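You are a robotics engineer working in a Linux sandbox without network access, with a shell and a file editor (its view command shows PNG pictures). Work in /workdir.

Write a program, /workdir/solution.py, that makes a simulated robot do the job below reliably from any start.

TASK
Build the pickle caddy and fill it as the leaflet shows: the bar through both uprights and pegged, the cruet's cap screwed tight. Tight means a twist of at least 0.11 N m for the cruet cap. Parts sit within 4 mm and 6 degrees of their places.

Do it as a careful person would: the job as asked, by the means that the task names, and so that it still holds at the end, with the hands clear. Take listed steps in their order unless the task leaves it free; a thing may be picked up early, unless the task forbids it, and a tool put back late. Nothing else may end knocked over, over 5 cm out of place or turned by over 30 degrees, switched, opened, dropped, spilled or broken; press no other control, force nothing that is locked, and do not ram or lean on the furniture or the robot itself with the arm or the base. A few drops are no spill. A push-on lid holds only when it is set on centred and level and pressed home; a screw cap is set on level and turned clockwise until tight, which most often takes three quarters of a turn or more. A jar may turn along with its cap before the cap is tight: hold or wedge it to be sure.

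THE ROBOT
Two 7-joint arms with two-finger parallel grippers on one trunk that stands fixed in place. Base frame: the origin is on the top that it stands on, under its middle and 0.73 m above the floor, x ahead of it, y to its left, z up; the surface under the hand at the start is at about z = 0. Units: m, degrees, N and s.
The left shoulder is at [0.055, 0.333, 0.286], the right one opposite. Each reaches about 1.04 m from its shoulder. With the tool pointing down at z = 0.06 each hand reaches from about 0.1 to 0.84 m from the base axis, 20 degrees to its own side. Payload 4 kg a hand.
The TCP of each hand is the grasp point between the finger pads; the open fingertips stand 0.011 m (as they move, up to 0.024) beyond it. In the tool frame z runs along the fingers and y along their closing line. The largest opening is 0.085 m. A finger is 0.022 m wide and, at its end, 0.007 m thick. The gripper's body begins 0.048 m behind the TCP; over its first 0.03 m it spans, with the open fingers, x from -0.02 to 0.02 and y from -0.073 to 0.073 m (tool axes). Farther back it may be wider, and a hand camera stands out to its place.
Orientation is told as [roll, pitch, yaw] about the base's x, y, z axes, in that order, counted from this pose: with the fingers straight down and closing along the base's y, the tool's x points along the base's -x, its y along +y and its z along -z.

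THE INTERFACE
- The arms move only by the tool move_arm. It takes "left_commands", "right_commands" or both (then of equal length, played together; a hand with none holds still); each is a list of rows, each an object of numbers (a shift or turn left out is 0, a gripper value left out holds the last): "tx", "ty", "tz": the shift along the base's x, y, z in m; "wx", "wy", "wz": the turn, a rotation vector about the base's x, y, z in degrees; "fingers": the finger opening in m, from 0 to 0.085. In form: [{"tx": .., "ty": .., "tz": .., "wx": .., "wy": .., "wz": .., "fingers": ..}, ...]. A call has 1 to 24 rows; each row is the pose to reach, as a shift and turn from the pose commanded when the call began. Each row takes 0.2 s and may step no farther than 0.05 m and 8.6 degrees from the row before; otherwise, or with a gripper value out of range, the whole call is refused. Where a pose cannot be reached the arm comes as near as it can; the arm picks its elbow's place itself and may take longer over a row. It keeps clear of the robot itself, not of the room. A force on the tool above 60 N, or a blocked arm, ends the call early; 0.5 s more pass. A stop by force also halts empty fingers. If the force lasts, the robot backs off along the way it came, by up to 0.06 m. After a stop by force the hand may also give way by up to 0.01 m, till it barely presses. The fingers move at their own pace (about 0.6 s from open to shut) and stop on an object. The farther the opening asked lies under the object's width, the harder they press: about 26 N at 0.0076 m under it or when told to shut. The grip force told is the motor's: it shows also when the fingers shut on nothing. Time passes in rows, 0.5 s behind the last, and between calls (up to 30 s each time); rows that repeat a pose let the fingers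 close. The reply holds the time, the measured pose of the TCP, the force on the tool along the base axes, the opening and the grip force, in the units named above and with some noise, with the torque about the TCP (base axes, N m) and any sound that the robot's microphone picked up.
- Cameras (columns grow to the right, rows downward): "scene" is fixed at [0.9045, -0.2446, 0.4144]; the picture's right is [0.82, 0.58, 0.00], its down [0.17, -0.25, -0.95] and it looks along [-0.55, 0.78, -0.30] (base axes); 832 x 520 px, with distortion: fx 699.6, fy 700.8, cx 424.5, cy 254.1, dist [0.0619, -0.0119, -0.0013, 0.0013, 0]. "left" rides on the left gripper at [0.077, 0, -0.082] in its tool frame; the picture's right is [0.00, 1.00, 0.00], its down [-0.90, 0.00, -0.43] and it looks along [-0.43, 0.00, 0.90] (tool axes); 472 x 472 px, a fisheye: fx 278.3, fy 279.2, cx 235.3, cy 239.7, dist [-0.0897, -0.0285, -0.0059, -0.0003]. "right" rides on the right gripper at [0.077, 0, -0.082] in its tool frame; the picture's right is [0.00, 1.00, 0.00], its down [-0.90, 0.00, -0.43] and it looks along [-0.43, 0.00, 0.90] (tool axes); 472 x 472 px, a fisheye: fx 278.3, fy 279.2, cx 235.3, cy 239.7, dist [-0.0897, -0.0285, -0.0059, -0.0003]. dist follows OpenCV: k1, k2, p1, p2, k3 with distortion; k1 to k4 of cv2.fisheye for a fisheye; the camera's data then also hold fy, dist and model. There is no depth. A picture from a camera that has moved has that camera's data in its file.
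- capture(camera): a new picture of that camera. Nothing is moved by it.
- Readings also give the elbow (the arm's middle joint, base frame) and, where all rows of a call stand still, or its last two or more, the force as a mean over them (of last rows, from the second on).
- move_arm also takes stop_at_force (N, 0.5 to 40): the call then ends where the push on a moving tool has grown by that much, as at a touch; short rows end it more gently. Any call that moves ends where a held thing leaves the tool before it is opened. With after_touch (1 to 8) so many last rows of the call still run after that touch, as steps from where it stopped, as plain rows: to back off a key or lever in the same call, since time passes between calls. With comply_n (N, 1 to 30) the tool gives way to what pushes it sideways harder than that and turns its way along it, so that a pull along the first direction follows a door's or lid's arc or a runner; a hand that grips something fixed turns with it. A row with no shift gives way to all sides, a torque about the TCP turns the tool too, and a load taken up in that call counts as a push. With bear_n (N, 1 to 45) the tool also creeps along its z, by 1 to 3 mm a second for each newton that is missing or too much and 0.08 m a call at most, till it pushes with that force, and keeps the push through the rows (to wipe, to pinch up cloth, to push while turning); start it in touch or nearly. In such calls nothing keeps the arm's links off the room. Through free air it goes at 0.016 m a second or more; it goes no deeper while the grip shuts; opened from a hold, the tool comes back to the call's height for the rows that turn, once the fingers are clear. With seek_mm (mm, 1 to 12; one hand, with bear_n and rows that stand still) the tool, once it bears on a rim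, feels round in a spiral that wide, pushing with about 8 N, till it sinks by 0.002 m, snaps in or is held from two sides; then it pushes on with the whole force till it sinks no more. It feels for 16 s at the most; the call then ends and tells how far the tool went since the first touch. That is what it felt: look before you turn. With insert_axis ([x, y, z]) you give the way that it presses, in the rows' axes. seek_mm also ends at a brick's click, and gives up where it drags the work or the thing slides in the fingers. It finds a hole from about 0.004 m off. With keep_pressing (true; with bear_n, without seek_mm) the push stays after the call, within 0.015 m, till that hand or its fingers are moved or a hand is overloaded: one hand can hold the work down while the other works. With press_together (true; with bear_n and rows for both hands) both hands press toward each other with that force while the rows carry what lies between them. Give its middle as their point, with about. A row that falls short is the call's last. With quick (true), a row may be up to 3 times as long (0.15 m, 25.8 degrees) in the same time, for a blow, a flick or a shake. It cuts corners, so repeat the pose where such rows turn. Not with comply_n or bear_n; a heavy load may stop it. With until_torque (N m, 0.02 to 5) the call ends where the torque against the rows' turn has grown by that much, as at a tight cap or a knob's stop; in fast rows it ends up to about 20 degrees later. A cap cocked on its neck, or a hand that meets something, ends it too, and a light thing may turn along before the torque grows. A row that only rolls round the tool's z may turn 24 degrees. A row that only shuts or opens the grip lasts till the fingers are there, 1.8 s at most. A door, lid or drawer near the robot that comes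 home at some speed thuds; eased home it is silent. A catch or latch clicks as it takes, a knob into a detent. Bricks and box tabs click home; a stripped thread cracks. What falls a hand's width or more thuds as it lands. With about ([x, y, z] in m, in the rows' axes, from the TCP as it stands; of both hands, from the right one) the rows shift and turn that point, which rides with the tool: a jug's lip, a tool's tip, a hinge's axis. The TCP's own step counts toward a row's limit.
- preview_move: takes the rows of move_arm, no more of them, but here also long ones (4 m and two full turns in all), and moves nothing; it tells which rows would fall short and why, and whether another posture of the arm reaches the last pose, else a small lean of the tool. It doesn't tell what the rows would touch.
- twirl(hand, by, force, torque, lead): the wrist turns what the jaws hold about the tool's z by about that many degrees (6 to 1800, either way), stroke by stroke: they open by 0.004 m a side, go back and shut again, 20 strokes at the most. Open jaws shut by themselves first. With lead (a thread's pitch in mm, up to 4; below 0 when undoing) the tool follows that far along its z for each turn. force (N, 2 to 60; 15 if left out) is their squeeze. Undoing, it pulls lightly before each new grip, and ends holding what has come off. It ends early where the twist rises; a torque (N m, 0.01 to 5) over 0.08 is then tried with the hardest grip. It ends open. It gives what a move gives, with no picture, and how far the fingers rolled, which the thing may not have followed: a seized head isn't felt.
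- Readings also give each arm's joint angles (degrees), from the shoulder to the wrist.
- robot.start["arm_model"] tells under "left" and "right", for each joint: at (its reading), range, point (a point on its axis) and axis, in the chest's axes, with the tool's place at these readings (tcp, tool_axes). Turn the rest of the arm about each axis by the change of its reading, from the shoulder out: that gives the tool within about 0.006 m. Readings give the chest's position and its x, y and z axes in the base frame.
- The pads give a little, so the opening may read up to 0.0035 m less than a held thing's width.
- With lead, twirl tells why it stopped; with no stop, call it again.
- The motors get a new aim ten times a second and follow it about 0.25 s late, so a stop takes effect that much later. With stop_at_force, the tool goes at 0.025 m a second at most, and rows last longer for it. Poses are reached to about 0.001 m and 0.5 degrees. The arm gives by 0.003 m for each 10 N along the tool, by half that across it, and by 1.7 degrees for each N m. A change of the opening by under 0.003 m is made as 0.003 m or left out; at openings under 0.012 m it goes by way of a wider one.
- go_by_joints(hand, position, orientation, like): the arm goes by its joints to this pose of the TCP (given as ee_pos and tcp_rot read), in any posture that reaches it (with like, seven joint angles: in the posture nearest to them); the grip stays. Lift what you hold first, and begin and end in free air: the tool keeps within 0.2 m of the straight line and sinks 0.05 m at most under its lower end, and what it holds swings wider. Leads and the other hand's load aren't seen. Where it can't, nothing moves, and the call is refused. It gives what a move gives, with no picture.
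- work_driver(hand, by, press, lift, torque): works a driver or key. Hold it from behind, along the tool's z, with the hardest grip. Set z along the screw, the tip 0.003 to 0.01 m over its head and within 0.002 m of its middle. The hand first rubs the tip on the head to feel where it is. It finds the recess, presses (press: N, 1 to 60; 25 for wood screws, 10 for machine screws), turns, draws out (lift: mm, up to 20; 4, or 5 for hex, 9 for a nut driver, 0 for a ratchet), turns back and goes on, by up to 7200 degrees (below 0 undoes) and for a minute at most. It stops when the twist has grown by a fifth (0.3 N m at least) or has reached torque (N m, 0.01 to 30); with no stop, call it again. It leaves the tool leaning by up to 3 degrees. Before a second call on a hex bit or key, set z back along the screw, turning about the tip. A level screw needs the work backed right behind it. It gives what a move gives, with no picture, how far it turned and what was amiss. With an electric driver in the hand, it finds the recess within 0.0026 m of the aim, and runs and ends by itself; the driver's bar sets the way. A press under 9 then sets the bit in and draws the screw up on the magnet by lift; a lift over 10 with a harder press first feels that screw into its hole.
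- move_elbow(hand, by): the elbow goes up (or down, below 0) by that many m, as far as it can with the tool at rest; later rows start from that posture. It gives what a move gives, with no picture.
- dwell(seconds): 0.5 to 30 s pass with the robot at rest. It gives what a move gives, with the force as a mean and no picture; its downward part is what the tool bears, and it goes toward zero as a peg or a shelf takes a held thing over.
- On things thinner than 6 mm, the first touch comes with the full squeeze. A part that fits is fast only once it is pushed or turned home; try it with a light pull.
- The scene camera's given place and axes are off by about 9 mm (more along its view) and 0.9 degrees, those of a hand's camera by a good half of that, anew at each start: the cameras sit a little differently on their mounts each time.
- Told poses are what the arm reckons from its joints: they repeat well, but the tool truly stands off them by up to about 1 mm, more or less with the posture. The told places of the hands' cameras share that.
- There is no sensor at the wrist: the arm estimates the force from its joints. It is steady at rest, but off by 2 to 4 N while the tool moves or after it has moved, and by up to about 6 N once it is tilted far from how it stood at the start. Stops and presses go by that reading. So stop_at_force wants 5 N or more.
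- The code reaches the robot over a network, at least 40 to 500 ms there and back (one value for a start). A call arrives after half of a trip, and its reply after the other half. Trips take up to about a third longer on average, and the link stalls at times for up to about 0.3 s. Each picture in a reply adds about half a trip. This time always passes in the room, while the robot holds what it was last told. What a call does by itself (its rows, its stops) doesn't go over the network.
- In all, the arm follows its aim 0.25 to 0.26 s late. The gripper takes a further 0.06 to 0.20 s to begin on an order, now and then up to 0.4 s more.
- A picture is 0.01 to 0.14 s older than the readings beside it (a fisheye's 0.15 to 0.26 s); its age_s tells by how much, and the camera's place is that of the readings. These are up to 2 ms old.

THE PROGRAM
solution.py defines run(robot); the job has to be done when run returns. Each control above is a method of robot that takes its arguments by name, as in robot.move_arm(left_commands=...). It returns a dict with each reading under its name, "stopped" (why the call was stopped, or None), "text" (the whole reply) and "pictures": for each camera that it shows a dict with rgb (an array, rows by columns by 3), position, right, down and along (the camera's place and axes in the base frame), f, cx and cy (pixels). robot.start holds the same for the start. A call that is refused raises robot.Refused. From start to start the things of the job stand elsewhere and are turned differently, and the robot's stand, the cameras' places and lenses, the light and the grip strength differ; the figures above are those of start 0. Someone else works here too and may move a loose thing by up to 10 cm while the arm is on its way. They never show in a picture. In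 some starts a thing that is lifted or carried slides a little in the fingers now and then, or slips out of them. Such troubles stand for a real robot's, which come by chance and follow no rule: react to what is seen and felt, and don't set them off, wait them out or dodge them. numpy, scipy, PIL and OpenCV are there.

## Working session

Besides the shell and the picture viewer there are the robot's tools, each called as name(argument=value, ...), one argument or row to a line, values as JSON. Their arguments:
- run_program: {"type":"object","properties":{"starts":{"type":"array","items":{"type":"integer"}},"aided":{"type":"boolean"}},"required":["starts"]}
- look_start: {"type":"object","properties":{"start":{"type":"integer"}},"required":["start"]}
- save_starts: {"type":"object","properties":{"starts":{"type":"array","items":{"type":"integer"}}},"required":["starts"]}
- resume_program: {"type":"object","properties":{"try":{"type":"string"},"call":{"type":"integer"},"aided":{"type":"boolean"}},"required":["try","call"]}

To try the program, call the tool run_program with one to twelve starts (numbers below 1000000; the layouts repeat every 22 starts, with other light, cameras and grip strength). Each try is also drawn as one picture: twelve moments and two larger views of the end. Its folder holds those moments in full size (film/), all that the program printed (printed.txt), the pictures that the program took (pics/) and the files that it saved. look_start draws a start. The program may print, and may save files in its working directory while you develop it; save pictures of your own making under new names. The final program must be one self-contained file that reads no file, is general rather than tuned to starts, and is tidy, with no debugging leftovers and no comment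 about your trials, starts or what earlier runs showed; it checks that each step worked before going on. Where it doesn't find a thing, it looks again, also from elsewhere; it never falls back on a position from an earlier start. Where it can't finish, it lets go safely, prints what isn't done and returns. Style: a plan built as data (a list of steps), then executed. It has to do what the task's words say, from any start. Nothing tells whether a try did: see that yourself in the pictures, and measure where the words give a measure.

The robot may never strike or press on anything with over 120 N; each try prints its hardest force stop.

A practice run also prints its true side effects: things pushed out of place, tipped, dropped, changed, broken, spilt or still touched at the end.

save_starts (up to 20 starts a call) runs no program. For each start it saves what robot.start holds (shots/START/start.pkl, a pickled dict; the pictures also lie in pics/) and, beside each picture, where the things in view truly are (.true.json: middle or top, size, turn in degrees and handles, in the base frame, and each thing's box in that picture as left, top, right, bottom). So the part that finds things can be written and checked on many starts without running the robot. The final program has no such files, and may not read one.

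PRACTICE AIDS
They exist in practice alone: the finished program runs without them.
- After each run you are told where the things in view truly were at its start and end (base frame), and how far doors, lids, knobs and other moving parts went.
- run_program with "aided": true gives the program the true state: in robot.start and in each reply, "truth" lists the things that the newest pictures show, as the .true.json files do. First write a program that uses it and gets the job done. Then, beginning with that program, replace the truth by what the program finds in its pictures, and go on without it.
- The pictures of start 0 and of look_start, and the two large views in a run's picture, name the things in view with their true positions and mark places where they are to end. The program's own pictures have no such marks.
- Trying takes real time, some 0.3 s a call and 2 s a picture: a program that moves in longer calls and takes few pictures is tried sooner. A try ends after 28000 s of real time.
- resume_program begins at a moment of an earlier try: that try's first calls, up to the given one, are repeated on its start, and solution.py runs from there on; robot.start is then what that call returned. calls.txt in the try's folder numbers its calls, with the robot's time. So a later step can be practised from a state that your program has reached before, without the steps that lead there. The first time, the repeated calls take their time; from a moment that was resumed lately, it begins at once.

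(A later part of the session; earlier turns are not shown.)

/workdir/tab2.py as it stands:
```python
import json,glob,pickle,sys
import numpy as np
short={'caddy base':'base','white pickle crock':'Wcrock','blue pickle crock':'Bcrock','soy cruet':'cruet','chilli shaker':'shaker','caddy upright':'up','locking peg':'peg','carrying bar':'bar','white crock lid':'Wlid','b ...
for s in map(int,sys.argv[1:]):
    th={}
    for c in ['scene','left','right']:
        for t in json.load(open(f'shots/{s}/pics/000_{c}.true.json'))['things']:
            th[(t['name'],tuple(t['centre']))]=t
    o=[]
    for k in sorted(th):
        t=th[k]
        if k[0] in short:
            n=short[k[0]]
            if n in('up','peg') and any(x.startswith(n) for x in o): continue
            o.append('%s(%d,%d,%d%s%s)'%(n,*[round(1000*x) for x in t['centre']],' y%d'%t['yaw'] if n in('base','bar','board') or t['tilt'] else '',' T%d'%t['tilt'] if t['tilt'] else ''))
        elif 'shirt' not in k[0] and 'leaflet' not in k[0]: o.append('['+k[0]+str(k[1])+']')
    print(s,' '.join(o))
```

```bash
cd /workdir && cat src/55_plan.py src/70_steps.py
```

```text
# ---------------------------------------------------------------- reach and room of the left hand

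SHOULDER = np.array([0.055, 0.333, 0.286])
UPPER_ARM, FOREARM, HAND_LENGTH = 0.421, 0.314, 0.309
SHORTEST_SPAN, LONGEST_SPAN = 0.275, 0.718
APPROACH = 50 * MM


def polar(tool):
    """The wrist's bearing, radius and height about the shoulder, the tool's roll and its lean."""
    wrist = backed(tool, HAND_LENGTH)[:3, 3] - SHOULDER
    lean = swing(-Z, tool[:3, 2])
    yaw = heading(-lean.T @ tool[:3, 0])
    return np.r_[heading(wrist), norm(wrist[:2]), wrist[2], wrap(heading(wrist) - yaw - np.pi),
                 turn(-yaw * Z) @ turn_vector(lean)]


def from_polar(values):
    bearing, radius, height, roll = values[:4]
    rotation = turn((bearing - roll - np.pi) * Z) @ tool_axes(0, values[4:])
    return backed(frame(SHOULDER + radius * level(bearing) + height * Z, rotation), -HAND_LENGTH)


def strain(tool):
    """How awkward a pose is for the arm; infinite where it is out of reach."""
    wrist = backed(tool, HAND_LENGTH)[:3, 3] - SHOULDER
    span = norm(wrist)
    if not SHORTEST_SPAN < span < LONGEST_SPAN or tool[2, 2] > -np.cos(63 * DEG) or norm(wrist[:2]) < 0.17:
        return np.inf
    droop = np.arccos((span ** 2 + FOREARM ** 2 - UPPER_ARM ** 2) / (2 * span * FOREARM))
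    bend = angle_between(turn(droop * unit(np.cross(Z, wrist))) @ wrist, tool[:3, 2])
    roll = polar(tool)[3]
    if bend > 108 * DEG or abs(roll) > 160 * DEG or abs(heading(wrist)) > 125 * DEG:
        return np.inf
    return (roll / (130 * DEG)) ** 4 + ramp(span, 0.66, LONGEST_SPAN) ** 2 + ramp(span, 0.32, SHORTEST_SPAN) ** 2


@functools.cache
def hand_skin(millimetres):
    """Points all over the hand at that opening."""
    points = []
    for box in hand_boxes(millimetres * MM):
        ends = np.reshape(box, (3, 2))
        step = np.interp(ends[2, 1], (-165, -60, -10), (14, 7, 4))
        grid = np.stack(np.meshgrid(*(np.linspace(a, b, int((b - a) / step) + 2) for a, b in ends)), axis=-1)
        points.append(grid[np.any((grid == ends[:, 0]) | (grid == ends[:, 1]), axis=-1)])
    return np.vstack(points) * MM


def hand_points(tool, opening):
    return carry(tool, hand_skin(round(opening / MM)))


def gaps(points, things, enough=20 * MM):
    """How near the points come to each thing, as far as that is under enough."""
    found = [enough]
    low, high = points.min(axis=0), points.max(axis=0)
    for thing in things:
        if box_distance(thing.centre, low, high) < thing.solid.radius + enough:
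            seen = local(thing.pose, points)
            near = seen[np.all((seen > thing.solid.low - enough) & (seen < thing.solid.high + enough), axis=1)]
            found.append(thing.solid.distance(near).min(initial=enough))
    return np.array(found)


def crowding(points, things):
    """How closely things crowd round the points; infinite where one touches."""
    found = gaps(points, things, 12 * MM)
    return np.inf if found.min() < 0.9 * MM else 3 * np.sum((1 - found / (12 * MM)) ** 2)


def route(start, goal, body, things, margin=14 * MM):
    """Poses from start to goal, round the shoulder and just high enough for the body to pass."""
    a, b = polar(start), polar(goal)
    count = int(max(gap_between(start, goal)[0] / (20 * MM), norm((b - a)[3:]) / (9 * DEG))) + 2
    ways, lifts = np.linspace(a, b, count), []

    def raised(values, lift):
        height = values[2] + lift
        radius = np.clip(values[1], np.sqrt(max(SHORTEST_SPAN ** 2 - height ** 2, 0)), np.sqrt(0.727 ** 2 - height ** 2))
        return from_polar(np.r_[values[0], radius, height, values[3:]])

    for values in ways:
        clear = (lift for lift in np.arange(0, 0.3, 10 * MM)
                 if gaps(carry(raised(values, lift), body), things, margin).min() >= margin)
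        lifts.append(next(clear, None))
    if None in lifts:
        raise Trouble("there is no free way for the hand")
    rising = np.minimum(np.maximum.accumulate(lifts), np.maximum.accumulate(lifts[::-1])[::-1])
    lifts = np.max([rising, np.r_[rising[1:], 0], np.r_[0, rising[:-1]]], axis=0)
    return [start] + [raised(values, lift) for values, lift in zip(ways, lifts)] + [goal]


def viewpoints(thing, others, opening, near):
    """Two tool poses from which the camera sees the thing closely and from different sides."""
    point, offers, chosen = thing.centre, [], []
    leans = [np.zeros(3)] + [tilt * DEG * level(way) for tilt in (18, 36) for way in spread(0, 2 * np.pi, 45 * DEG)]
    for yaw, lean, distance in itertools.product(spread(0, 2 * np.pi, 20 * DEG), leans, (70 * MM, 110 * MM)):
        tool = backed(frame(point, tool_axes(yaw, lean)), distance + min(thing.solid.radius, 70 * MM))
        cost = strain(tool) + (norm(lean) / (20 * DEG)) ** 2 + 10 * distance
        if cost < np.inf:
            offers.append((cost, tool))
    for _ in range(2):
        roll = polar(chosen[-1] if chosen else near)[3]
        for _, tool in sorted(offers, key=lambda offer: offer[0] + 0.4 * abs(polar(offer[1])[3] - roll)):
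            eye = carry(tool, CAMERA_PLACE)
            sight = np.linspace(point, eye, 40)[6:]
            apart = all(angle_between(eye - point, carry(other, CAMERA_PLACE) - point) > 27 * DEG for other in chosen)
            if apart and gaps(sight, others).min() > 8 * MM and gaps(hand_points(tool, opening), others).min() > 16 * MM:
                chosen.append(tool)
                break
    return chosen


# ---------------------------------------------------------------- ways to hold the parts

ALL_ROUND, BY_FACES, BY_EDGES = tuple(range(0, 360, 15)), (90, 270), (0, 180)
SLANTS = sorted({side * slant for slant in (0, 10, 20, 32, 45, 57, 72, 90, 105, 120, 135) for side in (1, -1)}, key=abs)


@dataclass(frozen=True)
class Grip:
    """A point of a part between the pads, how far the tips reach past it, and the part's width there (mm)."""
    point: tuple
    depth: float
    width: float
    spins: tuple = ALL_ROUND
    cost: float = 0.0

    @property
    def opening(self):
        return min(WIDE_OPEN, (self.width + 18) * MM)

    def tool(self, spin, slant):
        """The tool's pose in the part's axes."""
        over = frame(np.multiply(self.point, MM), tool_axes(0, slant * DEG * Y))
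        return frame(rotation=turn(spin * DEG * Z)) @ backed(over, fingertip(self.width * MM) - self.depth * MM)


GRIPS = {
    CROCK: [Grip((0, 0, 38), 10, 56)],
    CRUET: [Grip((0, 0, 41), 9, 46)],
    SHAKER: [Grip((0, 0, 66), 12, 34), Grip((0, 0, 62), 6, 34, cost=1)],
    LID: [Grip((0, 0, 20), 6.5, 15.6), Grip((0, 0, 21), 3, 15.6, cost=3), Grip((0, 0, 6), 2, 56, cost=8)],
    CAP: [Grip((0, 0, 8), 5.5, 32), Grip((0, 0, 9), 3, 32, cost=2), Grip((0, 0, 9), 0, 32, cost=5)],
    UPRIGHT: [Grip((0, 0, 135), 15, 10, BY_FACES), Grip((0, 0, 110), -6, 56, BY_EDGES, 8)],
    PEG: [Grip((0, 0, 44), 7, 7, BY_FACES), Grip((0, 0, 44), -7, 24, BY_EDGES, 8)],
}


@dataclass
class Hold:
    """How to take a thing to a goal: the grip, and the tool's poses where it takes and where it leaves it."""
    cost: float
    grip: Grip
    take: np.ndarray
    leave: np.ndarray


def easy_poses(thing, grip, slant, others, opening):
    """The least awkward few tool poses for that grip on the thing, each with its cost."""
    tools = [thing.pose @ grip.tool(spin, slant) for spin in grip.spins]
    found = []
    costs = [strain(tool) + strain(backed(tool, APPROACH)) + 12 * (1 + tool[2, 2]) ** 2 for tool in tools]
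    for cost, tool in sorted(zip(costs, tools), key=lambda offer: offer[0]):
        if cost == np.inf or (len(found) > 2 and cost > sorted(c for c, _ in found)[2]):
            break
        swept = np.vstack([hand_points(tool, grip.width * MM), hand_points(shifted(tool, 20 * MM * Z), grip.width * MM)]
                          + [hand_points(backed(tool, share * APPROACH), opening) for share in (0, 0.5, 1)])
        cost += crowding(swept, others)
        if cost < np.inf and thing.distance(hand_points(tool, opening)).min() > 2 * MM:
            found.append((cost, tool))
    return found


def find_hold(thing, goal, others, grips, slants=SLANTS, avoid=()):
    """The best way to take the thing to the goal in one grip, or None; tool poses to avoid cost more."""
    best = None
    for base_cost, grip, slant in sorted(((grip.cost + abs(slant) / 9, grip, slant) for grip in grips
                                          for slant in slants), key=lambda offer: offer[0]):
        if best and base_cost > best.cost:
            break
        takes = easy_poses(thing, grip, slant, others, grip.opening)
        leaves = easy_poses(thing.at(goal), grip, slant, others, (grip.width + 9) * MM) if takes else []
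        for (a, take), (b, leave) in itertools.product(takes, leaves):
            tried = sum(gap_between(take, pose)[1] < 25 * DEG and gap_between(take, pose)[0] < 20 * MM for pose in avoid)
            rolling = abs(polar(take)[3] - polar(leave)[3]) * (0.2 + 2 * norm(leave[:2, 2]))
            if best is None or base_cost + a + b + rolling + 4 * tried < best.cost:
                best = Hold(base_cost + a + b + rolling + 4 * tried, grip, take, leave)
    return best


# ---------------------------------------------------------------- the steps

def seat_at(x, y, z):
    return frame(np.array([x, y, z]) * MM)


def put_in(worker, step):
    worker.fetch(step.part, step.seat, step.depth + 5 * MM)
    worker.insert(step.seat, step.depth)
    worker.bear(step.push)
    worker.leave_in(step.seat)


@dataclass
class Step:
    """A part, what is done with it, its seat on the base, how deep that is and the push (N) that brings it home."""
    part: str
    action: callable
    seat: np.ndarray
    depth: float = 0.0
    push: float = 0.0


PLAN = [
    Step("upright 1", put_in, seat_at(-SLOT_X, 0, 6), 18 * MM, 18),
    Step("upright 2", put_in, seat_at(SLOT_X, 0, 6), 18 * MM, 18),
    Step("white crock", put_in, seat_at(*WELLS["white crock"][:2], 6), 18 * MM, 10),
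    Step("blue crock", put_in, seat_at(*WELLS["blue crock"][:2], 6), 18 * MM, 10),
    Step("white lid", put_in, seat_at(*WELLS["white crock"][:2], 53), 5 * MM, 30),
    Step("blue lid", put_in, seat_at(*WELLS["blue crock"][:2], 53), 5 * MM, 30),
    Step("cruet", put_in, seat_at(*WELLS["cruet"][:2], 6), 18 * MM, 10),
    Step("shaker", put_in, seat_at(*WELLS["shaker"][:2], 6), 18 * MM, 10),
]


def carry_out(worker, step, tries=3):
    """Does one step, starting it afresh after a trouble; tells whether it is done."""
    for _ in range(tries):
        try:
            step.action(worker, step)
            return True
        except Trouble as trouble:
            print(f"{step.part}: {trouble}")
            worker.recover()
    return False


def run(robot):
    worker = Worker(robot)
    worker.survey()
    for step in PLAN:
        carry_out(worker, step)
```

```bash
cd /workdir && cat src/60_work.py
```

```text
# ---------------------------------------------------------------- looking, taking and leaving

WORK_AREA = np.array([[0.03, 0.06], [0.68, 1.24]])
RIGHT_HAND_PARKED = frame((0.40, -0.22, 0.33), tool_axes(0))
SURVEY = [frame((x, y, z), tool_axes(yaw * DEG, lean * DEG * X)) for x, y, z, yaw, lean in (
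    (0.30, 0.85, 0.28, -10, 0), (0.33, 0.62, 0.28, -20, 0), (0.33, 0.40, 0.28, -90, 0), (0.34, 0.22, 0.28, -110, 0),
    (0.37, 0.40, 0.28, -180, 0), (0.36, 0.64, 0.28, -180, 0), (0.34, 0.86, 0.28, -180, 0), (0.28, 0.95, 0.26, -260, 15))]
SEARCH_ORDER = ("upright 1", "upright 2", "bar", "shaker", "cruet", "blue lid", "blue crock", "white crock",
                "white lid", "cap", "peg 1", "peg 2")
GLIMPSED, SEEN = 0.2, 0.36
TOUCH = 7


def aligned(thing, target):
    """The target pose, spun as far as the thing's symmetry allows toward how it is turned now."""
    if thing.solid.round:
        return frame(target[:3, 3], swing(thing.pose[:3, 2], target[:3, 2]) @ thing.pose[:3, :3])
    return min((target @ frame(rotation=turn(spin * Z)) for spin in (0, np.pi)),
               key=lambda pose: gap_between(pose, thing.pose)[1])


class Worker:
    """The left arm with its camera, and what it knows of the room."""

    def __init__(self, robot):
        self.robot, self.arm, self.mount = robot, Arm(robot, "left"), Mount()
        self.things = {"table": Thing("table", TABLE, pose=frame(2 * X)),
                       "column": Thing("column", COLUMN, pose=frame(SHOULDER * (1, 1, 0)))}
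        self.seats = {}
        self.load = self.grip = self.in_hand = None
        self.failed_takes = []

    @property
    def base(self):
        return self.things["base"]

    def others(self, thing):
        return [other for other in self.things.values() if other is not thing]

    # ---- moving

    def follow(self):
        """Keeps the load's pose up with the hand, and notices when it has slipped out."""
        if self.load is None:
            return
        self.load.pose = self.arm.pose @ self.in_hand
        if self.arm.opening < (self.grip.width - 5) * MM:
            name, self.load = self.load.name, None
            raise Trouble(f"the {name} slipped out of the fingers")

    def move(self, goal, step=45 * MM, **options):
        """Goes straight to the goal; tells whether nothing stopped the hand."""
        finished = self.arm.move(goal, step, **options)
        self.follow()
        return finished

    def travel(self, goal, opening=None):
        """Goes to the goal over whatever is in the way."""
        for _ in range(2):
            body = [hand_points(frame(), width) for width in {self.arm.opening, opening or self.arm.opening}]
            if self.load:
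                body.append(carry(self.in_hand, self.load.solid.skin))
            self.arm.play(rows_through(route(self.arm.pose, goal, np.vstack(body), self.others(self.load))), opening)
            self.follow()
            distance, angle = gap_between(self.arm.pose, goal)
            if distance < 4 * MM and angle < 3 * DEG:
                return
        raise Trouble("the hand did not get to its goal")

    # ---- looking

    def look(self):
        self.arm.rest()
        self.follow()
        picture = self.robot.capture(camera="left")["pictures"]["left"]
        return View(picture, self.arm.pose, self.arm.opening, self.mount)

    def look_from(self, tools):
        views = []
        for tool in tools:
            self.travel(tool)
            views.append(self.look())
        return views

    def area(self, around=None, reach=140 * MM):
        """The part of the table that is worth searching, all of it or about a point."""
        area = np.minimum(WORK_AREA, (self.things["table"].pose[0, 3], np.inf))
        return area if around is None else np.clip(around[:2] + [[-reach], [reach]], *area)

    def find(self, thing, views, area, enough, count=3):
        """Searches the area for the thing and keeps its pose if it fits well enough."""
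        results = search(thing, views, self.others(thing), area, count)
        if not results or results[0][0] < enough:
            return False
        thing.pose = results[0][1]
        self.things[thing.name] = thing
        return True

    def survey(self):
        """Looks over the table, learns how the camera sits, and finds the board and the parts."""
        Arm(self.robot, "right").move(RIGHT_HAND_PARKED)
        self.arm.set_opening(WIDE_OPEN)
        views = self.look_from(SURVEY)
        board, base = Thing("board", BOARD, "black"), Thing("base", *PARTS["base"])
        if not all(self.find(thing, views, self.area(), 0.05, 1) for thing in (board, base)):
            raise Trouble("the board and the base are not to be seen")
        over_base = [tool_axes(heading(base.centre - SHOULDER) - np.pi + roll * DEG) for roll in (-110, -5, 100)]
        close = self.look_from(frame(base.centre - 0.05 * axes[:, 0] + 0.22 * Z, axes) for axes in over_base)
        fit(base, close, at_rest(base), (), (14, 10, 7, 5, 3, 2, 2), self.mount)
        views += close
        board.pose = match(board, views, [base])[1]
        self.things["table"].pose = frame(table_edge(views, board) * X)
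        behind_board = np.array([[board.centre[0] - 0.27, 0.2], [board.centre[0] - 0.155, 1.1]])
        for _, pose in search(Thing("leaflet", LEAFLET, "white"), views, [], behind_board, 1):
            self.things["leaflet"] = Thing("leaflet", LEAFLET_STAND, pose=pose)
        for name in SEARCH_ORDER:
            thing = Thing(name, *PARTS[name])
            if self.find(thing, views, self.area(), GLIMPSED) and thing.solid in RACKS and tilt_of(thing.pose) < 10 * DEG:
                place = frame((*thing.pose[:2, 3], BOARD_TOP), turn(heading(thing.pose[:3, 0]) * Z))
                self.things[f"rack of {name}"] = Thing("rack", RACKS[thing.solid], pose=place)

    def locate(self, thing, views):
        """Fits the thing in close views: where it was believed to be, or else nearby."""
        others, loose = self.others(thing), thing.at(thing.pose)
        score, pose = match(thing, views, others)
        if fit(loose, views, Belief(thing.pose, (4, 4, 4), (6, 6, 6)), others) > score + 0.15:
            score, pose = fit(loose, views, None, others, (2,)), loose.pose
        if score < 0.55:
            score, pose = max([(score, pose)] + search(thing, views, others, self.area(thing.centre), 2),
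                              key=lambda result: result[0])
        if score >= GLIMPSED:
            thing.pose = pose
        return score

    def inspect(self, name):
        """Finds a part from close by, if need be after a search of the whole table; gives the views."""
        thing = self.things.get(name) or Thing(name, *PARTS[name])
        for attempt in range(4):
            if thing.pose is None or attempt == 2:
                self.travel(SURVEY[0], WIDE_OPEN)
                if not self.find(thing, self.look_from(SURVEY), self.area(), GLIMPSED, 5):
                    break
            believed = thing.centre
            views = self.look_from(viewpoints(thing, self.others(thing), self.arm.opening, self.arm.pose))
            if views and self.locate(thing, views) >= SEEN and norm(thing.centre - believed) < 40 * MM:
                return views
        raise Trouble(f"the {name} is not to be seen")

    def see_base(self, views):
        """Fits the base anew, and with it all that has been put into it."""
        base = self.base
        before, others = base.pose, self.others(base)
        if fit(base, views, at_rest(base), others, (7, 4, 2.5, 2)) < 0.45:
            base.pose = before
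            if not self.find(base, views, self.area(base.centre, 250 * MM), 0.45, 1):
                raise Trouble("the base is not to be seen")
        for name, seat in self.seats.items():
            self.things[name].pose = base.pose @ seat

    def see_load(self, view):
        """Fits the load in the fingers, where it may have slid or swung a little."""
        load, tool, others = self.load, view.tool, self.others(self.load)
        pinch = carry(load.pose, np.multiply(self.grip.point, MM))

        def trial(slide, swung, leeway):
            pose = shifted(turned(load.pose, turn(swung * DEG * tool[:3, 1]), pinch), -slide * MM * Z)
            thing, belief = load.at(pose), Belief(pose, (3, 1, leeway), (0.03, leeway, 0.1), tool[:3, :3])
            return fit(thing, [view], belief, others, (5, 3, 2, 2)), thing.pose

        score, pose = trial(0, 0, 0.1)
        slid = [trial(0, 0, 3)]
        if score < 0.5:
            slid += [trial(slide, swung, 3) for slide in (0, 4, 8) for swung in (-12, 0, 12)]
        best_score, best_pose = max(slid, key=lambda result: result[0])
        load.pose = best_pose if best_score > score + 0.1 else pose
        self.in_hand = inverse(tool) @ load.pose

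    # ---- taking and leaving

    def take(self, thing, hold, views):
        """Grips the thing as the hold says, after a last look from just above it."""
        on_thing, others = inverse(thing.pose) @ hold.take, self.others(thing)
        self.failed_takes.append(hold.take)
        self.travel(backed(hold.take, APPROACH), hold.grip.opening)
        view = self.look()
        if fit(thing.at(thing.pose), [view], at_rest(thing), others) < 0.25:
            raise Trouble(f"the {thing.name} is no longer where it was")
        fit(thing, views + [view], at_rest(thing), others, (3, 2, 2))
        goal = thing.pose @ on_thing
        self.move(backed(goal, 0.8 * APPROACH))
        if not self.move(goal, 5 * MM, stop_at_force=TOUCH + 1) and gap_between(self.arm.pose, goal)[0] > 3 * MM:
            raise Trouble(f"the hand met something on its way to the {thing.name}")
        self.close_on(thing, hold.grip)
        self.seats.pop(thing.name, None)

    def close_on(self, thing, grip):
        self.arm.set_opening((grip.width - 8) * MM)
        if not -4.5 < self.arm.opening / MM - grip.width < 2.5:
            self.arm.set_opening(grip.opening)
            raise Trouble(f"the fingers did not close on the {thing.name} as they should")
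        self.load, self.grip, self.in_hand = thing, grip, inverse(self.arm.pose) @ thing.pose

    def tool_for(self, target):
        """The tool's pose that has the load at the target."""
        return aligned(self.load, target) @ inverse(self.in_hand)

    def let_go(self, retreat=APPROACH):
        self.load = None
        self.arm.set_opening((self.grip.width + 9) * MM)
        goal = backed(self.arm.pose, retreat)
        if retreat and not self.move(goal, 20 * MM):
            self.move(goal, 20 * MM)

    def free_spots(self, thing):
        """Spots on the board with room to set the thing down, the handiest first."""
        board, offers = self.things["board"], []
        others = [other for other in self.others(thing) if other.solid not in (BOARD, TABLE)]
        for x, y in itertools.product(spread(-0.12, 0.11, 20 * MM), spread(-0.33, 0.33, 20 * MM)):
            spot = carry(board.pose, np.array([x, y, BOARD_TOP]))
            room = gaps(spot + np.outer((15, 50, 100), Z) * MM, others, 0.1).min() - thing.solid.high[:2].max()
            cost = strain(frame(spot + 50 * MM * Z, tool_axes(heading(spot - SHOULDER) - np.pi)))
            if room > 15 * MM and cost < np.inf:
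                offers.append((2 * cost - 30 * min(room, 60 * MM) + 2 * norm(spot - thing.centre), spot))
        spots = []
        for _, spot in sorted(offers, key=lambda offer: offer[0]):
            if len(spots) < 5 and all(norm(spot - other) > 70 * MM for other in spots):
                spots.append(spot)
        return spots

    def better_rests(self, thing):
        """Poses on the board from which the thing is easier to take, the best kind first."""
        solid, spots = thing.solid, self.free_spots(thing)
        if solid.round:
            leaning = [turn(25 * DEG * level(way)) for way in spread(0, 2 * np.pi, 90 * DEG)]
            lying = [swing(Z, level(way * DEG)) for way in (-135, -90, 180, -45, 135, 0)]
            kinds = [[np.eye(3)], leaning, lying] if solid in (LID, CAP) else [[np.eye(3)], lying]
        else:
            kinds = [[turn(yaw * Z) @ thing.pose[:3, :3] for yaw in np.radians([90, -90, 180, 45, -45])]]
        for rotations, spot in itertools.product(kinds, spots):
            yield from settled(solid, np.array(rotations), spot, [self.things["board"]])

    def put_down(self, goal):
        """Lowers the load onto the goal till it touches, and leaves it there."""
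        self.see_load(self.look())
        self.move(shifted(self.tool_for(goal), 8 * MM * Z), 10 * MM)
        self.move(shifted(self.tool_for(goal), -6 * MM * Z), 2 * MM, stop_at_force=TOUCH)
        self.let_go()

    def set_right(self, thing, views):
        """Takes a thing that lies awkwardly and sets it down where it is easier to take."""
        for goal in self.better_rests(thing):
            hold = find_hold(thing, goal, self.others(thing), GRIPS[thing.solid], avoid=self.failed_takes)
            if hold:
                self.take(thing, hold, views)
                self.travel(shifted(hold.leave, 20 * MM * Z))
                self.put_down(goal)
                return
        raise Trouble(f"the {thing.name} cannot be reached")

    def fetch(self, name, seat, above):
        """Brings the part to that height above its seat on the base."""
        for _ in range(4):
            views = self.inspect(name)
            thing, hold = self.things[name], None
            grips, others = GRIPS[thing.solid], self.others(thing)
            if not thing.solid.round:
                hold = find_hold(thing, self.base.pose @ seat, others, grips, avoid=self.failed_takes)
            elif tilt_of(thing.pose) < 2 * DEG:
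                slants = SLANTS[:1 if thing.solid is CAP else 5]
                hold = find_hold(thing, self.base.pose @ seat, others, grips[:1], slants, self.failed_takes)
            if hold:
                self.take(thing, hold, views)
                self.travel(shifted(hold.leave, above * Z))
                return
            self.set_right(thing, views)
        raise Trouble(f"the {name} could not be set right")

    # ---- putting in

    def aim(self, seat):
        """After a fresh look at the load and the base: the tool's pose that has the load in its seat."""
        view = self.look()
        self.see_base([view])
        self.see_load(view)
        return self.tool_for(self.base.pose @ seat)

    def height_over(self, seat):
        return self.load.pose[2, 3] - (self.base.pose @ seat)[2, 3]

    def bear(self, force, rows=4, **options):
        """Presses along the load's axis with that force, then takes the push off again."""
        self.arm.play([self.arm.pose] * rows, bear_n=force, insert_axis=[0.0, 0.0, -1.0], **options)
        self.follow()
        self.move(shifted(self.arm.pose, 0.3 * MM * force * Z))

    def insert(self, seat, depth):
        """Lowers the load into its seat, which is that deep, feeling for the mouth where it has to."""
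        for attempt in range(4):
            goal = self.aim(seat)
            if gap_between(self.arm.pose, shifted(goal, (depth + 5 * MM) * Z))[0] > 6 * MM:
                self.move(shifted(goal, (depth + 5 * MM) * Z))
                goal = self.aim(seat)
            self.move(shifted(goal, (depth + 3 * MM) * Z))
            self.move(shifted(goal, -2 * MM * Z), 2 * MM, stop_at_force=TOUCH)
            if attempt and self.height_over(seat) > depth - 1.5 * MM:
                self.bear(10, 2, seek_mm=3)
            if self.height_over(seat) < depth - 2.5 * MM:
                return
            self.move(shifted(self.arm.pose, 4 * MM * Z))
        raise Trouble(f"the {self.load.name} did not go into its seat")

    def leave_in(self, seat):
        """Lets go of the load, and looks whether it sits in its seat."""
        thing = self.load
        self.let_go()
        view = self.look()
        self.see_base([view])
        seated = aligned(thing, self.base.pose @ seat)
        thing.pose = seated
        score = fit(thing, [view], Belief(seated, (0.5, 0.5, 0.5), (0.5, 0.5, 0.5)), self.others(thing))
        distance, angle = gap_between(thing.pose, seated)
        if score < 0.25 or distance > 3 * MM or angle > 4 * DEG:
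            raise Trouble(f"the {thing.name} does not sit in its seat")
        self.seats[thing.name] = inverse(self.base.pose) @ seated
        self.failed_takes.clear()

    def recover(self):
        """Sets down whatever the hand still holds, and lifts the hand clear."""
        if self.load:
            thing = self.load
            goal = settled(thing.solid, thing.pose[None, :3, :3], self.free_spots(thing)[0], [self.things["board"]])[0]
            self.travel(shifted(goal @ inverse(self.in_hand), 20 * MM * Z))
            self.put_down(goal)
        self.move(backed(self.arm.pose, 30 * MM), 15 * MM)
```

```bash
cd /workdir && cat dev/trace.py dev/load.py lg.sh build.sh; ls runs shots
```

```text
# ---- dev only: tracing
import pickle as _pk, time as _tm, traceback as _tb, os as _os
_TN={'caddy base':'base','white pickle crock':'white crock','blue pickle crock':'blue crock','soy cruet':'cruet','chilli shaker':'shaker','caddy upright':'upright','locking peg':'peg','carrying bar':'bar','white crock lid':'white lid','blue crock lid':'blue lid','cruet cap':'cap'}
def _r(v,k=1000,n=1): return '('+' '.join('%.*f'%(n,x*k) for x in v)+')'
class Rec:
    def __init__(s,robot):
        s.r=robot; s.start=robot.start; s.Refused=robot.Refused; s.f=open('log.txt','a'); s.p=open('calls.pkl','ab'); s.n=0; s.truth=[]; s.t=robot.start['t']; s.w=None; s.o=open('states.pkl','ab')
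        _pk.dump(('start',{},robot.start),s.p)
    def say(s,*a): print(*a,file=s.f,flush=True)
    def __getattr__(s,name):
        def call(**kw):
            s.n+=1
            try: r=getattr(s.r,name)(**kw)
            except s.Refused as e:
                s.say('#%d'%s.n,name,'REFUSED',e); _pk.dump((name,kw,str(e)),s.p); raise
            _pk.dump((name,kw,r),s.p); s.p.flush()
            if name=='capture':
                s.truth=r.get('truth') or []
                _pk.dump((s.n,_state(s.w)),s.o); s.o.flush()
            opt=' '.join('%s=%s'%(k[:6],np.round(v,3).tolist()) for k,v in kw.items() if not k.endswith('commands') and not isinstance(v,str) and k!='insert_axis')
            rows=kw.get('left_commands') or kw.get('right_commands') or []
            extra=[l for l in r['text'].split('\n') if l.strip() and not l.startswith(('left_','right_','t:','chest','left joints','right joints'))]
            if 'left_ee_pos' in r:
                s.t=r['t']
                s.say('  #%d'%s.n,name[:4],len(rows),opt,'t%.0f'%r['t'],_r(r['left_ee_pos']),_r(r['left_tcp_rot'],1),'F'+_r(r['left_wrist_force'],1),'T'+_r(r['left_torque'],1,2),'op%.1f'%(r['left_opening']*1000),_r(r['left_joint angles'],1,0),extra or '')
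            else: s.say('  #%d'%s.n,name[:4])
            return r
        return call
    def vs(s,t):
        if t.pose is None: return t.name+' none'
        out='%s %s T%.1f'%(t.name,_r(t.centre),tilt_of(t.pose)/DEG)
        c=[x for x in s.truth if _TN.get(x['name'])==t.name.rstrip(' 12')]
        if c:
            x=min(c,key=lambda x:norm(t.centre-x['centre']))
            out+=' err%s trueT%d'%(_r(t.centre-x['centre']),x['tilt'])
            if not t.solid.round: out+=' yawerr%.1f'%(wrap(2*(heading(t.pose[:3,0])-x['yaw']*DEG))/2/DEG)
        return out
def _state(w):
    return dict(things={k:(t.name,t.pose) for k,t in w.things.items()},seats=w.seats,mount=w.mount.offset,load=w.load and w.load.name,grip=w.grip and tuple(w.grip.__dict__.values()),in_hand=w.in_hand)
def _restore(w,st):
    for k,(n,p) in st['things'].items():
        so,pa=PARTS[n] if n in PARTS else ({'table':TABLE,'column':COLUMN,'board':BOARD,'leaflet':LEAFLET_STAND}.get(n) or RACKS[PARTS[k[8:]][0]],'black')
        w.things[k]=Thing(n,so,pa,np.array(p))
    w.seats={k:np.array(v) for k,v in st['seats'].items()}; w.mount.offset=np.array(st['mount'])
    w.load=st['load'] and w.things[st['load']]; w.grip=st['grip'] and Grip(*st['grip']); w.in_hand=None if st['in_hand'] is None else np.array(st['in_hand'])
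_SC=[]
_fit=fit
def fit(*a,**k):
    r=_fit(*a,**k); _SC.append(r); return r
def _wrap(name,after=None,before=None):
    f=getattr(Worker,name)
    def g(w,*a,**k):
        R=w.robot; t0=_tm.process_time(); n0=len(_SC)
        if before: R.say(name.upper(),before(w,R,*a))
        r=f(w,*a,**k)
        if after: R.say(name.upper(),after(w,R,r,*a),'sc'+_r(_SC[n0:][-8:],100,0),'cpu%.0f'%(_tm.process_time()-t0))
        return r
    setattr(Worker,name,g)
_wrap('survey',lambda w,R,r:'\n    '.join(R.vs(t) for t in w.things.values() if t.name in PARTS or t.name in('table','leaflet','board')))
_wrap('locate',lambda w,R,r,t,v:'%.2f '%r+R.vs(t))
_wrap('take',lambda w,R,r,t,h,v:R.vs(t),lambda w,R,t,h,v:'%s cost%.1f grip%s tilt%.0f roll%.0f>%.0f'%(t.name,h.cost,h.grip.point,180-tilt_of(h.take)/DEG,polar(h.take)[3]/DEG,polar(h.leave)[3]/DEG))
_wrap('see_base',lambda w,R,r,v:R.vs(w.base))
_wrap('see_load',lambda w,R,r,v:R.vs(w.load)+' inhand'+_r(w.in_hand[:3,3])+_r(w.in_hand[:3,2],57.3))
_wrap('bear',lambda w,R,r,*a:R.vs(w.load))
_wrap('insert',lambda w,R,r,s,d:'height %.1f'%(w.height_over(s)*1000))
_wrap('leave_in',lambda w,R,r,s:R.vs(w.things[list(w.seats)[-1]]))
_wrap('set_right',None,lambda w,R,t,v:t.name)
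_wrap('recover',None,lambda w,R:'')
_carry_out=carry_out
def carry_out(w,step,*a):
    R=w.robot; R.say('==== STEP',step.part,'call',R.n,'t%.0f'%R.t); _pk.dump((('step',step.part,R.n),_state(w)),R.o); R.o.flush()
    ok=_carry_out(w,step,*a); R.say('==== DONE' if ok else '==== FAILED',step.part,'t%.0f'%R.t); return ok
_init=Worker.__init__
def _init2(w,robot): _init(w,robot); robot.w=w
Worker.__init__=_init2
_Tinit=Trouble.__init__
_ROBOT=[]
def _Tinit2(e,m): _Tinit(e,m); _ROBOT and _ROBOT[0].say('!!!! TROUBLE',m)
Trouble.__init__=_Tinit2
_run=run
def _main(robot): _run(robot)
def run(robot):
    robot=Rec(robot); _ROBOT.append(robot)
    try: _main(robot)
    except Exception: robot.say(_tb.format_exc()); print(_tb.format_exc()[-600:])
    if robot.w: _pk.dump((('step','end',robot.n),_state(robot.w)),robot.o); robot.o.flush()
import glob,pickle,sys,json,time,os
sys.path.insert(0,'/workdir/dev')
from v import sheet,grid
exec(''.join(open(f).read() for f in sorted(glob.glob('/workdir/src/[0-9]*.py'))))
def tool_of(r,side='left'):
    return frame(r[side+'_ee_pos'],Rotation.from_euler('xyz',r[side+'_tcp_rot'],degrees=True).as_matrix()@np.diag([-1.,1,-1]))
TN={'caddy base':'base','white pickle crock':'white crock','blue pickle crock':'blue crock','soy cruet':'cruet','chilli shaker':'shaker','caddy upright':'upright','locking peg':'peg','carrying bar':'bar','white crock lid':'white lid','blue crock lid':'blue lid','cruet cap':'cap','pickle caddy leaflet':'leaflet','black board':'board'}
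def truths(lists):
    T={}
    for L in lists:
        for t in L or []:
            if t['name'] in TN: T[(TN[t['name']],round(t['centre'][1],1) if TN[t['name']] in('upright','peg') else 0)]=t
    out={}
    for (n,_),t in sorted(T.items()):
        if n in('upright','peg'): n=n+(' 2' if n+' 1' in out else ' 1')
        out[n]=t
    return out
def true_thing(n,t):
    s,p=PARTS[n]; R=turn(Z*t['yaw']*DEG)
    return Thing(n,s,p,frame(np.array(t['centre'])-R@s.middle,R))
def survey_data(s):
    d=pickle.load(open(glob.glob(f'/workdir/runs/007_start{s}/log.pkl')[0],'rb')); m=Mount()
    V=[View(l['pic'],tool_of(l['read']),l['read']['left_opening'],m) for l in d['log']]
    return V,m,truths([d['start']['truth']]+[l['truth'] for l in d['log']])
SURV=[1,2,3,4,6,7,9,10,11,12,13,17]
def draw(v,things,box=None,scale=4,others=True,focus=None):
    im=cv2.resize(v.rgb,None,fx=scale,fy=scale,interpolation=cv2.INTER_CUBIC)
    for t in things:
        o=Outline(v,t,[x for x in things if x is not t] if others else [])
        if len(o):
            for p,r in zip(v.pixels(carry(t.pose,o.points)),o.rim): cv2.circle(im,tuple(np.rint((p+0.5)*scale-0.5).astype(int)),1,(0,255,0) if r else (0,255,255),-1)
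    if box:
        c=v.pixels(things[0].centre if focus is None else focus)*scale; h=box*scale//2
        im=cv2.copyMakeBorder(im,2*h,2*h,2*h,2*h,0); c=np.clip(c,-h,472*scale+h).astype(int)+2*h
        im=im[c[1]-h:c[1]+h,c[0]-h:c[0]+h]
    return im
def calls(run):
    f=open(glob.glob(f'/workdir/runs/{run}*/calls.pkl')[0],'rb'); out=[]
    while True:
        try: out.append(pickle.load(f))
        except Exception: return out
def run_views(run,m=None,cam='left'):
    m=m or Mount(); V={}; last=None
    for i,(n,kw,r) in enumerate(calls(run)):
        if isinstance(r,str): continue
        if 'left_ee_pos' in r: last=r
        if n=='capture' and kw['camera']==cam:
            V[i]=View(r['pictures'][cam],tool_of(last,cam),last[cam+'_opening'],m); V[i].truth=r.get('truth')
    return V,m
def states(run):
    f=open(glob.glob(f'/workdir/runs/{run}*/states.pkl')[0],'rb'); out={}
    while True:
        try: k,v=pickle.load(f); out[k]=v
        except EOFError: return out
def things_of(st):
    out={}
    for k,(n,p) in st['things'].items():
        so,pa=PARTS[n] if n in PARTS else ({'table':TABLE,'column':COLUMN,'board':BOARD,'leaflet':LEAFLET_STAND}.get(n) or RACKS[PARTS[k[8:]][0]],'black')
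        out[k]=Thing(n,so,pa,np.array(p))
    return out
class Run:
    def __init__(s,run):
        s.C=calls(run); s.S=states(run); s.m=Mount(); s.caps=[i for i,c in enumerate(s.C) if c[0]=='capture']; s.m.offset=s.S[s.caps[-1]]['mount']
    def view(s,i):
        r=s.C[i][2]; last=s.C[i-1][2]; v=View(r['pictures']['left'],tool_of(last),last['left_opening'],s.m); v.truth=r.get('truth'); return v
    def things(s,i): return things_of(s.S[i])
    def after(s,i): return things_of(s.S[s.caps[min(s.caps.index(i)+1,len(s.caps)-1)]])
    def truth(s,i,t):
        c=[x for x in s.C[i][2].get('truth') or [] if TN.get(x['name'])==t.name.rstrip(' 12')]
        return min(c,key=lambda x:norm(t.centre-x['centre'])) if c else None
#!/bin/bash
# lg.sh RUN FROMPATTERN NLINES [full]
f=$(ls -d /workdir/runs/$1*/log.txt | head -1)
grep -m1 -A"$3" -e "$2" "$f" | { if [ -z "$4" ]; then grep -v "dwel\|capt"; else cat; fi; } | sed -E 's/ \(-?[0-9]+( -?[0-9]+){6}\)//; s/-0\.0+([ )])/0\1/g; s/([ (])0\.0+([ )])/\10\2/g' | cut -c1-${W:-190}
#!/bin/bash
# build.sh [extra files...]: src modules, then extras, into solution.py
cd /workdir; cat src/[0-9]*.py "$@" > solution.py
runs:
002_start1
004_start0
005_start8
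006_start8
007_start1
007_start10
007_start11
007_start12
007_start13
007_start17
007_start2
007_start3
007_start4
007_start6
007_start7
007_start9
008_start8
009_start8
010_start8
011_start8
012_start8
013_start8
014_start8
015_start8
016_start8
017_start12
017_start20
017_start4
017_start8

shots:
0
1
10
11
12
13
14
15
16
17
18
19
2
20
21
3
4
5
6
7
8
9
```

View /workdir/start0/pics/000_scene.png

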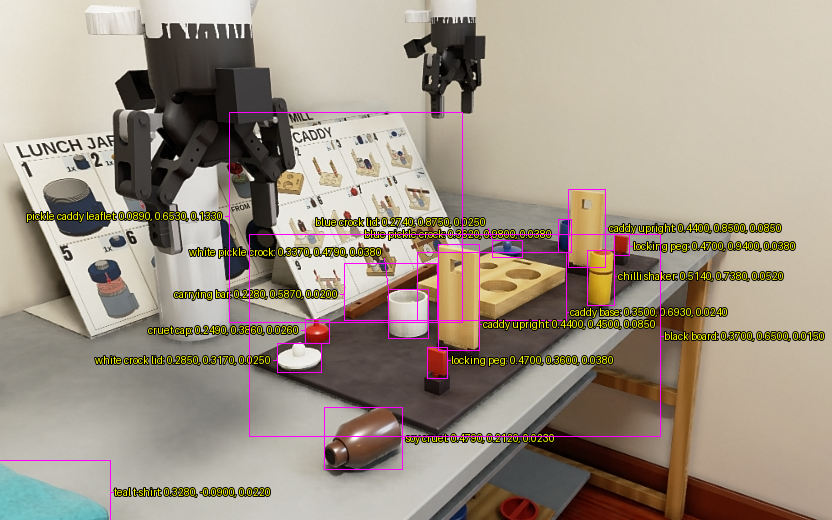

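```bash
cd /workdir && python3 tab2.py 0 8 20 12 4; cat dev/t1.py dev/t2.py dev/v.py; ls runs/017_start20; cat shots/0/pics/*scene*.true.json | head -80
```

```text
0 board(370,650,15 y90) Blid(274,875,25) Bcrock(362,980,38) base(350,693,24 y86) up(440,450,85) bar(228,587,20 y95) shaker(514,738,52) cap(249,386,26) peg(470,360,38) leaf(89,653,133) cruet(479,212,23 y-10 T90) Wlid(285,317,25) Wcrock(337,479,38)
8 board(367,667,15 y90) Blid(262,967,25) Bcrock(321,826,38) base(445,618,24 y-10) up(436,867,85) bar(257,667,20 y90) shaker(478,753,52) cap(236,445,26) peg(466,957,38) leaf(94,634,133) cruet(354,395,49) Wlid(439,291,20 y26 T20) Wcrock(323,482,38)
20 board(370,650,15 y90) Blid(226,939,25) Bcrock(452,1022,35 y-66 T27) base(390,650,24 y90) up(440,450,85) bar(266,605,20 y-86) shaker(420,899,52) cap(178,372,14) peg(470,360,38) leaf(89,632,133) cruet(360,328,49) Wlid(495,273,20 y0 T19) Wcrock(515,585,38)
12 board(359,651,15 y90) Blid(201,926,23 y174 T32) Bcrock(302,821,38) base(452,703,24 y-104) up(428,851,85) bar(249,650,20 y90) shaker(215,999,52) cap(153,344,12 y-27 T133) peg(458,941,38) cruet(483,213,23 y1 T90) Wlid(324,356,25) Wcrock(348,510,38)
4 board(370,650,15 y90) Blid(196,964,19 y-42 T16) Bcrock(310,873,38) base(466,584,24 y99) up(440,450,85) bar(260,650,20 y90) shaker(304,942,52) cap(205,335,20 y98 T29) peg(470,360,38) leaf(104,661,133) cruet(352,265,37) Wlid(311,341,25) Wcrock(325,465,38)
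exec(open('/workdir/dev/load.py').read())
S={}
for s in SURV:
    V,m,T=survey_data(s)
    th=[true_thing(n,t) for n,t in T.items() if n in PARTS and t['tilt']==0]
    for v in V:
        for t in th:
            c=v.pixels(t.centre)
            if not v.shows(c) or v.hidden(t.centre[None],[v.hand]+[o for o in th if o is not t],0.004)[0]: continue
            P=v.pixels(carry(t.pose,t.solid.skin)); mask=np.zeros(v.rgb.shape[:2],np.uint8); cv2.fillConvexPoly(mask,cv2.convexHull(P.astype(np.int32)),1)
            mask=cv2.erode(mask,np.ones((7,7)))>0
            H=np.stack([x[mask] for x in v.tones],1)
            if t.paint not in('white',): H=H[H[:,1]>0.22]
            if t.paint=='blue': H=H[H[:,0]<-60]
            if len(H)>20: S.setdefault(t.name.rstrip(' 12'),[]).append(np.r_[np.percentile(H,[15,50,85],axis=0).T.ravel()])
for k,a in S.items():
    a=np.array(a); 
    print('%-12s'%k,len(a),' | '.join('%s lo %.2f med %.2f/%.2f/%.2f hi %.2f'%(n,np.percentile(a[:,3*i],10),*np.percentile(a[:,3*i+1],[3,50,97]),np.percentile(a[:,3*i+2],90)) for i,n in enumerate('HSV')))
exec(open('/workdir/dev/load.py').read())
for GAMMA in (0.6,1.0,1.6,2.2):
  out=[]
  for s in SURV[:8]:
    V,m,T=survey_data(s)
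    b=true_thing('base',T['base']); p0=b.pose.copy()
    oth=[true_thing(n,t) for n,t in T.items() if n in PARTS and t['tilt']==0 and n!='base']
    t0=time.time()
    sc=fit(b,V[8:]+[V[1],V[5]],Belief(p0,(20,20,0.01),(0.01,0.01,10)),oth,(14,10,7,5,3,2,2),m)
    O=[Outline(v,b,oth) for v in V[8:]]; r=[]
    for o in O:
        o.search(2); P=o.points*1000; top=P[:,2]>23.9
        outer=top&((abs(P[:,0])>104.9)|(abs(P[:,1])>74.9))&o.rim
        dirs=o.outward@np.diag([1,1,0]); mmpp=norm(carry(b.pose,o.points)-o.view.eye)/278*1000
        row=[np.median((o.offsets*mmpp)[outer])]
        for x,y,rr,_ in WELLS.values():
            k=top&(abs(np.hypot(P[:,0]-x,P[:,1]-y)-rr)<0.1)&(o.clear>0.2); rad=unit(P[k,:2]-(x,y)); e=(o.offsets*mmpp)[k]*np.sign(np.sum(dirs[k,:2]*rad,1))
            row+=list(np.linalg.lstsq(np.c_[rad,np.ones(k.sum())],e,rcond=None)[0])
        for sx in (-1,1):
            for ax,c in ((0,sx*SLOT_X),(1,0)):
                e=[]
                for sg in(-1,1):
                    k=top&(abs(P[:,0]-sx*SLOT_X)<5.5)&(abs(P[:,1])<18.5)&(abs(P[:,ax]-c-sg*(5.4,18.4)[ax])<0.01)&(o.clear>0.2)
                    e.append(np.median((o.offsets*mmpp*np.sign(dirs[:,ax]))[k]) if k.any() else np.nan)
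                row+=[(e[0]+e[1])/2,(e[1]-e[0])/2]
        row.append(np.sqrt(np.mean(o.offsets[top&(o.clear>0.3)]**2)))
        r.append(row)
    out.append(np.nanmean(r,0))
    if GAMMA==1.0: print(s,'%.2f'%sc,np.round(m.offset[:3,3]*1000,1),np.round(turn_vector(m.offset[:3,:3])/DEG,2),np.round((b.pose-p0)[:3,3]*1000,1),round(turn_vector(b.pose[:3,:3]@p0[:3,:3].T)[2]/DEG,2),'%.1fs'%(time.time()-t0))
  np.set_printoptions(suppress=True,linewidth=200)
  print(GAMMA,np.round(np.mean(out,0),2))
import pickle,cv2,numpy as np
def sheet(ims,path,cols=4,labels=None):
    ims=[np.ascontiguousarray(i) for i in ims]
    if labels:
        for i,l in zip(ims,labels): cv2.putText(i,str(l),(4,16),0,0.55,(255,0,255),1,cv2.LINE_AA)
    while len(ims)%cols: ims.append(np.zeros_like(ims[0]))
    cv2.imwrite(path,np.vstack([np.hstack(ims[i:i+cols]) for i in range(0,len(ims),cols)])[...,::-1])
def ortho(p,origin,u,v,su,sv,res):
    a,b=np.meshgrid(np.arange(su[0],su[1],res),np.arange(sv[0],sv[1],res))
    P=np.array(origin)+a[...,None]*np.array(u)+b[...,None]*np.array(v)
    uv=proj(p,P.reshape(-1,3)).reshape(*a.shape,2).astype(np.float32)
    return cv2.remap(p['rgb'],uv[...,0],uv[...,1],cv2.INTER_CUBIC)
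def proj(p,P):
    R=np.array([p['right'],p['down'],p['along']]); q=(P-p['position'])@R.T
    r=np.hypot(q[:,0],q[:,1])+1e-12; t=np.arctan2(r,q[:,2]); k=p['dist']; t2=t*t
    d=t*(1+t2*(k[0]+t2*(k[1]+t2*(k[2]+t2*k[3]))))/r
    return np.c_[p['f']*q[:,0]*d+p['cx'],p['fy']*q[:,1]*d+p['cy']]
def grid(im,su,sv,res,step=0.01,col=(0,255,255)):
    im=im.copy(); o=im.copy()
    for k in range(int(np.ceil(su[0]/step)),int(su[1]/step)+1):
        x=int(round((k*step-su[0])/res)); cv2.line(o,(x,0),(x,im.shape[0]),col,1); cv2.putText(im,'%d'%round(k*step*1000),(x+1,im.shape[0]-3),0,0.35,(255,0,255),1)
    for k in range(int(np.ceil(sv[0]/step)),int(sv[1]/step)+1):
        y=int(round((k*step-sv[0])/res)); cv2.line(o,(0,y),(im.shape[1],y),col,1); cv2.putText(im,'%d'%round(k*step*1000),(1,y-1),0,0.35,(255,0,255),1)
    return cv2.addWeighted(im,0.75,o,0.25,0)
calls.pkl
calls.txt
film
film.png
log.txt
pics
printed.txt
solution.py
states.pkl
{"time_s": 0.0, "things": [{"name": "caddy base", "centre": [0.35, 0.693, 0.024], "size": [0.21, 0.15, 0.024], "yaw": 86.0, "tilt": 0, "foot_top_z": [0.012, 0.036], "box": [417, 252, 566, 320]}, {"name": "white pickle crock", "centre": [0.337, 0.479, 0.038], "size": [0.056, 0.056, 0.052], "yaw": -11.0, "tilt": 0, "foot_top_z": [0.012, 0.064], "box": [388, 289, 428, 338]}, {"name": "blue pickle crock", "centre": [0.362, 0.98, 0.038], "size": [0.056, 0.056, 0.052], "yaw": 179.0, "tilt": 0, "foot_top_z": [0.012, 0.064], "box": [558, 219, 571, 252]}, {"name": "soy cruet", "centre": [0.479, 0.212, 0.023], "size": [0.046, 0.046, 0.074], "yaw": -10.0, "tilt": 90, "foot_top_z": [-0.004, 0.05], "box": [324, 407, 402, 469]}, {"name": "chilli shaker", "centre": [0.514, 0.738, 0.052], "size": [0.034, 0.034, 0.08], "yaw": 63.0, "tilt": 0, "foot_top_z": [0.012,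 0.092], "box": [587, 250, 614, 305]}, {"name": "caddy upright", "centre": [0.44, 0.45, 0.085], "size": [0.01, 0.056, 0.146], "yaw": 90.0, "tilt": 0, "foot_top_z": [0.012, 0.158], "box": [438, 244, 479, 350]}, {"name": "locking peg", "centre": [0.47, 0.36, 0.038], "size": [0.007, 0.024, 0.052], "yaw": 90.0, "tilt": 0, "foot_top_z": [0.012, 0.064], "box": [427, 347, 447, 378]}, {"name": "caddy upright", "centre": [0.44, 0.85, 0.085], "size": [0.01, 0.056, 0.146], "yaw": 90.0, "tilt": 0, "foot_top_z": [0.012, 0.158], "box": [568, 189, 605, 267]}, {"name": "locking peg", "centre": [0.47, 0.94, 0.038], "size": [0.007, 0.024, 0.052], "yaw": 90.0, "tilt": 0, "foot_top_z": [0.012, 0.064], "box": [614, 234, 629, 255]}, {"name": "carrying bar", "centre": [0.228, 0.587, 0.02], "size": [0.25, 0.016, 0.016], "yaw": 95.0, "tilt": 0, "foot_top_z": [0.012, 0.028], "box": [344, 263, 437, 320]}, {"name": "white crock lid", "centre": [0.285, 0.317, 0.025], "size": [0.056, 0.056, 0.026], "yaw": 106.0, "tilt": 0, "foot_top_z": [0.012, 0.038], "box": [277, 343, 321, 372]}, {"name": "blue crock lid", "centre": [0.274, 0.875, 0.025], "size": [0.056, 0.056, 0.026], "yaw": 106.0, "tilt": 0, "foot_top_z": [0.012, 0.038], "box": [492, 240, 522, 257]}, {"name": "cruet cap", "centre": [0.249, 0.386, 0.026], "size": [0.032, 0.032, 0.028], "yaw": 41.0, "tilt": 0, "foot_top_z": [0.012, 0.04], "box": [305, 319, 329, 343]}, {"name": "pickle caddy leaflet", "centre": [0.089, 0.653, 0.133], "size": [0.42, 0.193, 0.265], "yaw": 91.0, "tilt": 0, "foot_top_z": [0.0, 0.265], "box": [229, 112, 462, 322]}, {"name": "teal t-shirt", "centre": [0.328, -0.09, 0.022], "corners": [[0.439, -0.072, 0.015], [0.325, 0.005, 0.017], [0.222, -0.121, 0.01], [0.384, -0.206, 0.005]], "top_z": 0.065, "own_corners": [[0.379, -0.067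, 0.003], [0.324, -0.096, 0.002], [0.296, -0.028, 0.001], [0.372, -0.205, 0.002]], "lies_open": 0.22, "neck": [0.283, -0.125, 0.002], "box": [-11, 460, 110, 526]}, {"name": "black board", "centre": [0.37, 0.65, 0.015], "size": [0.72, 0.3, 0.03], "yaw": 90.0, "tilt": 0, "foot_top_z": [0.0, 0.03], "box": [249, 234, 660, 436]}]}
```

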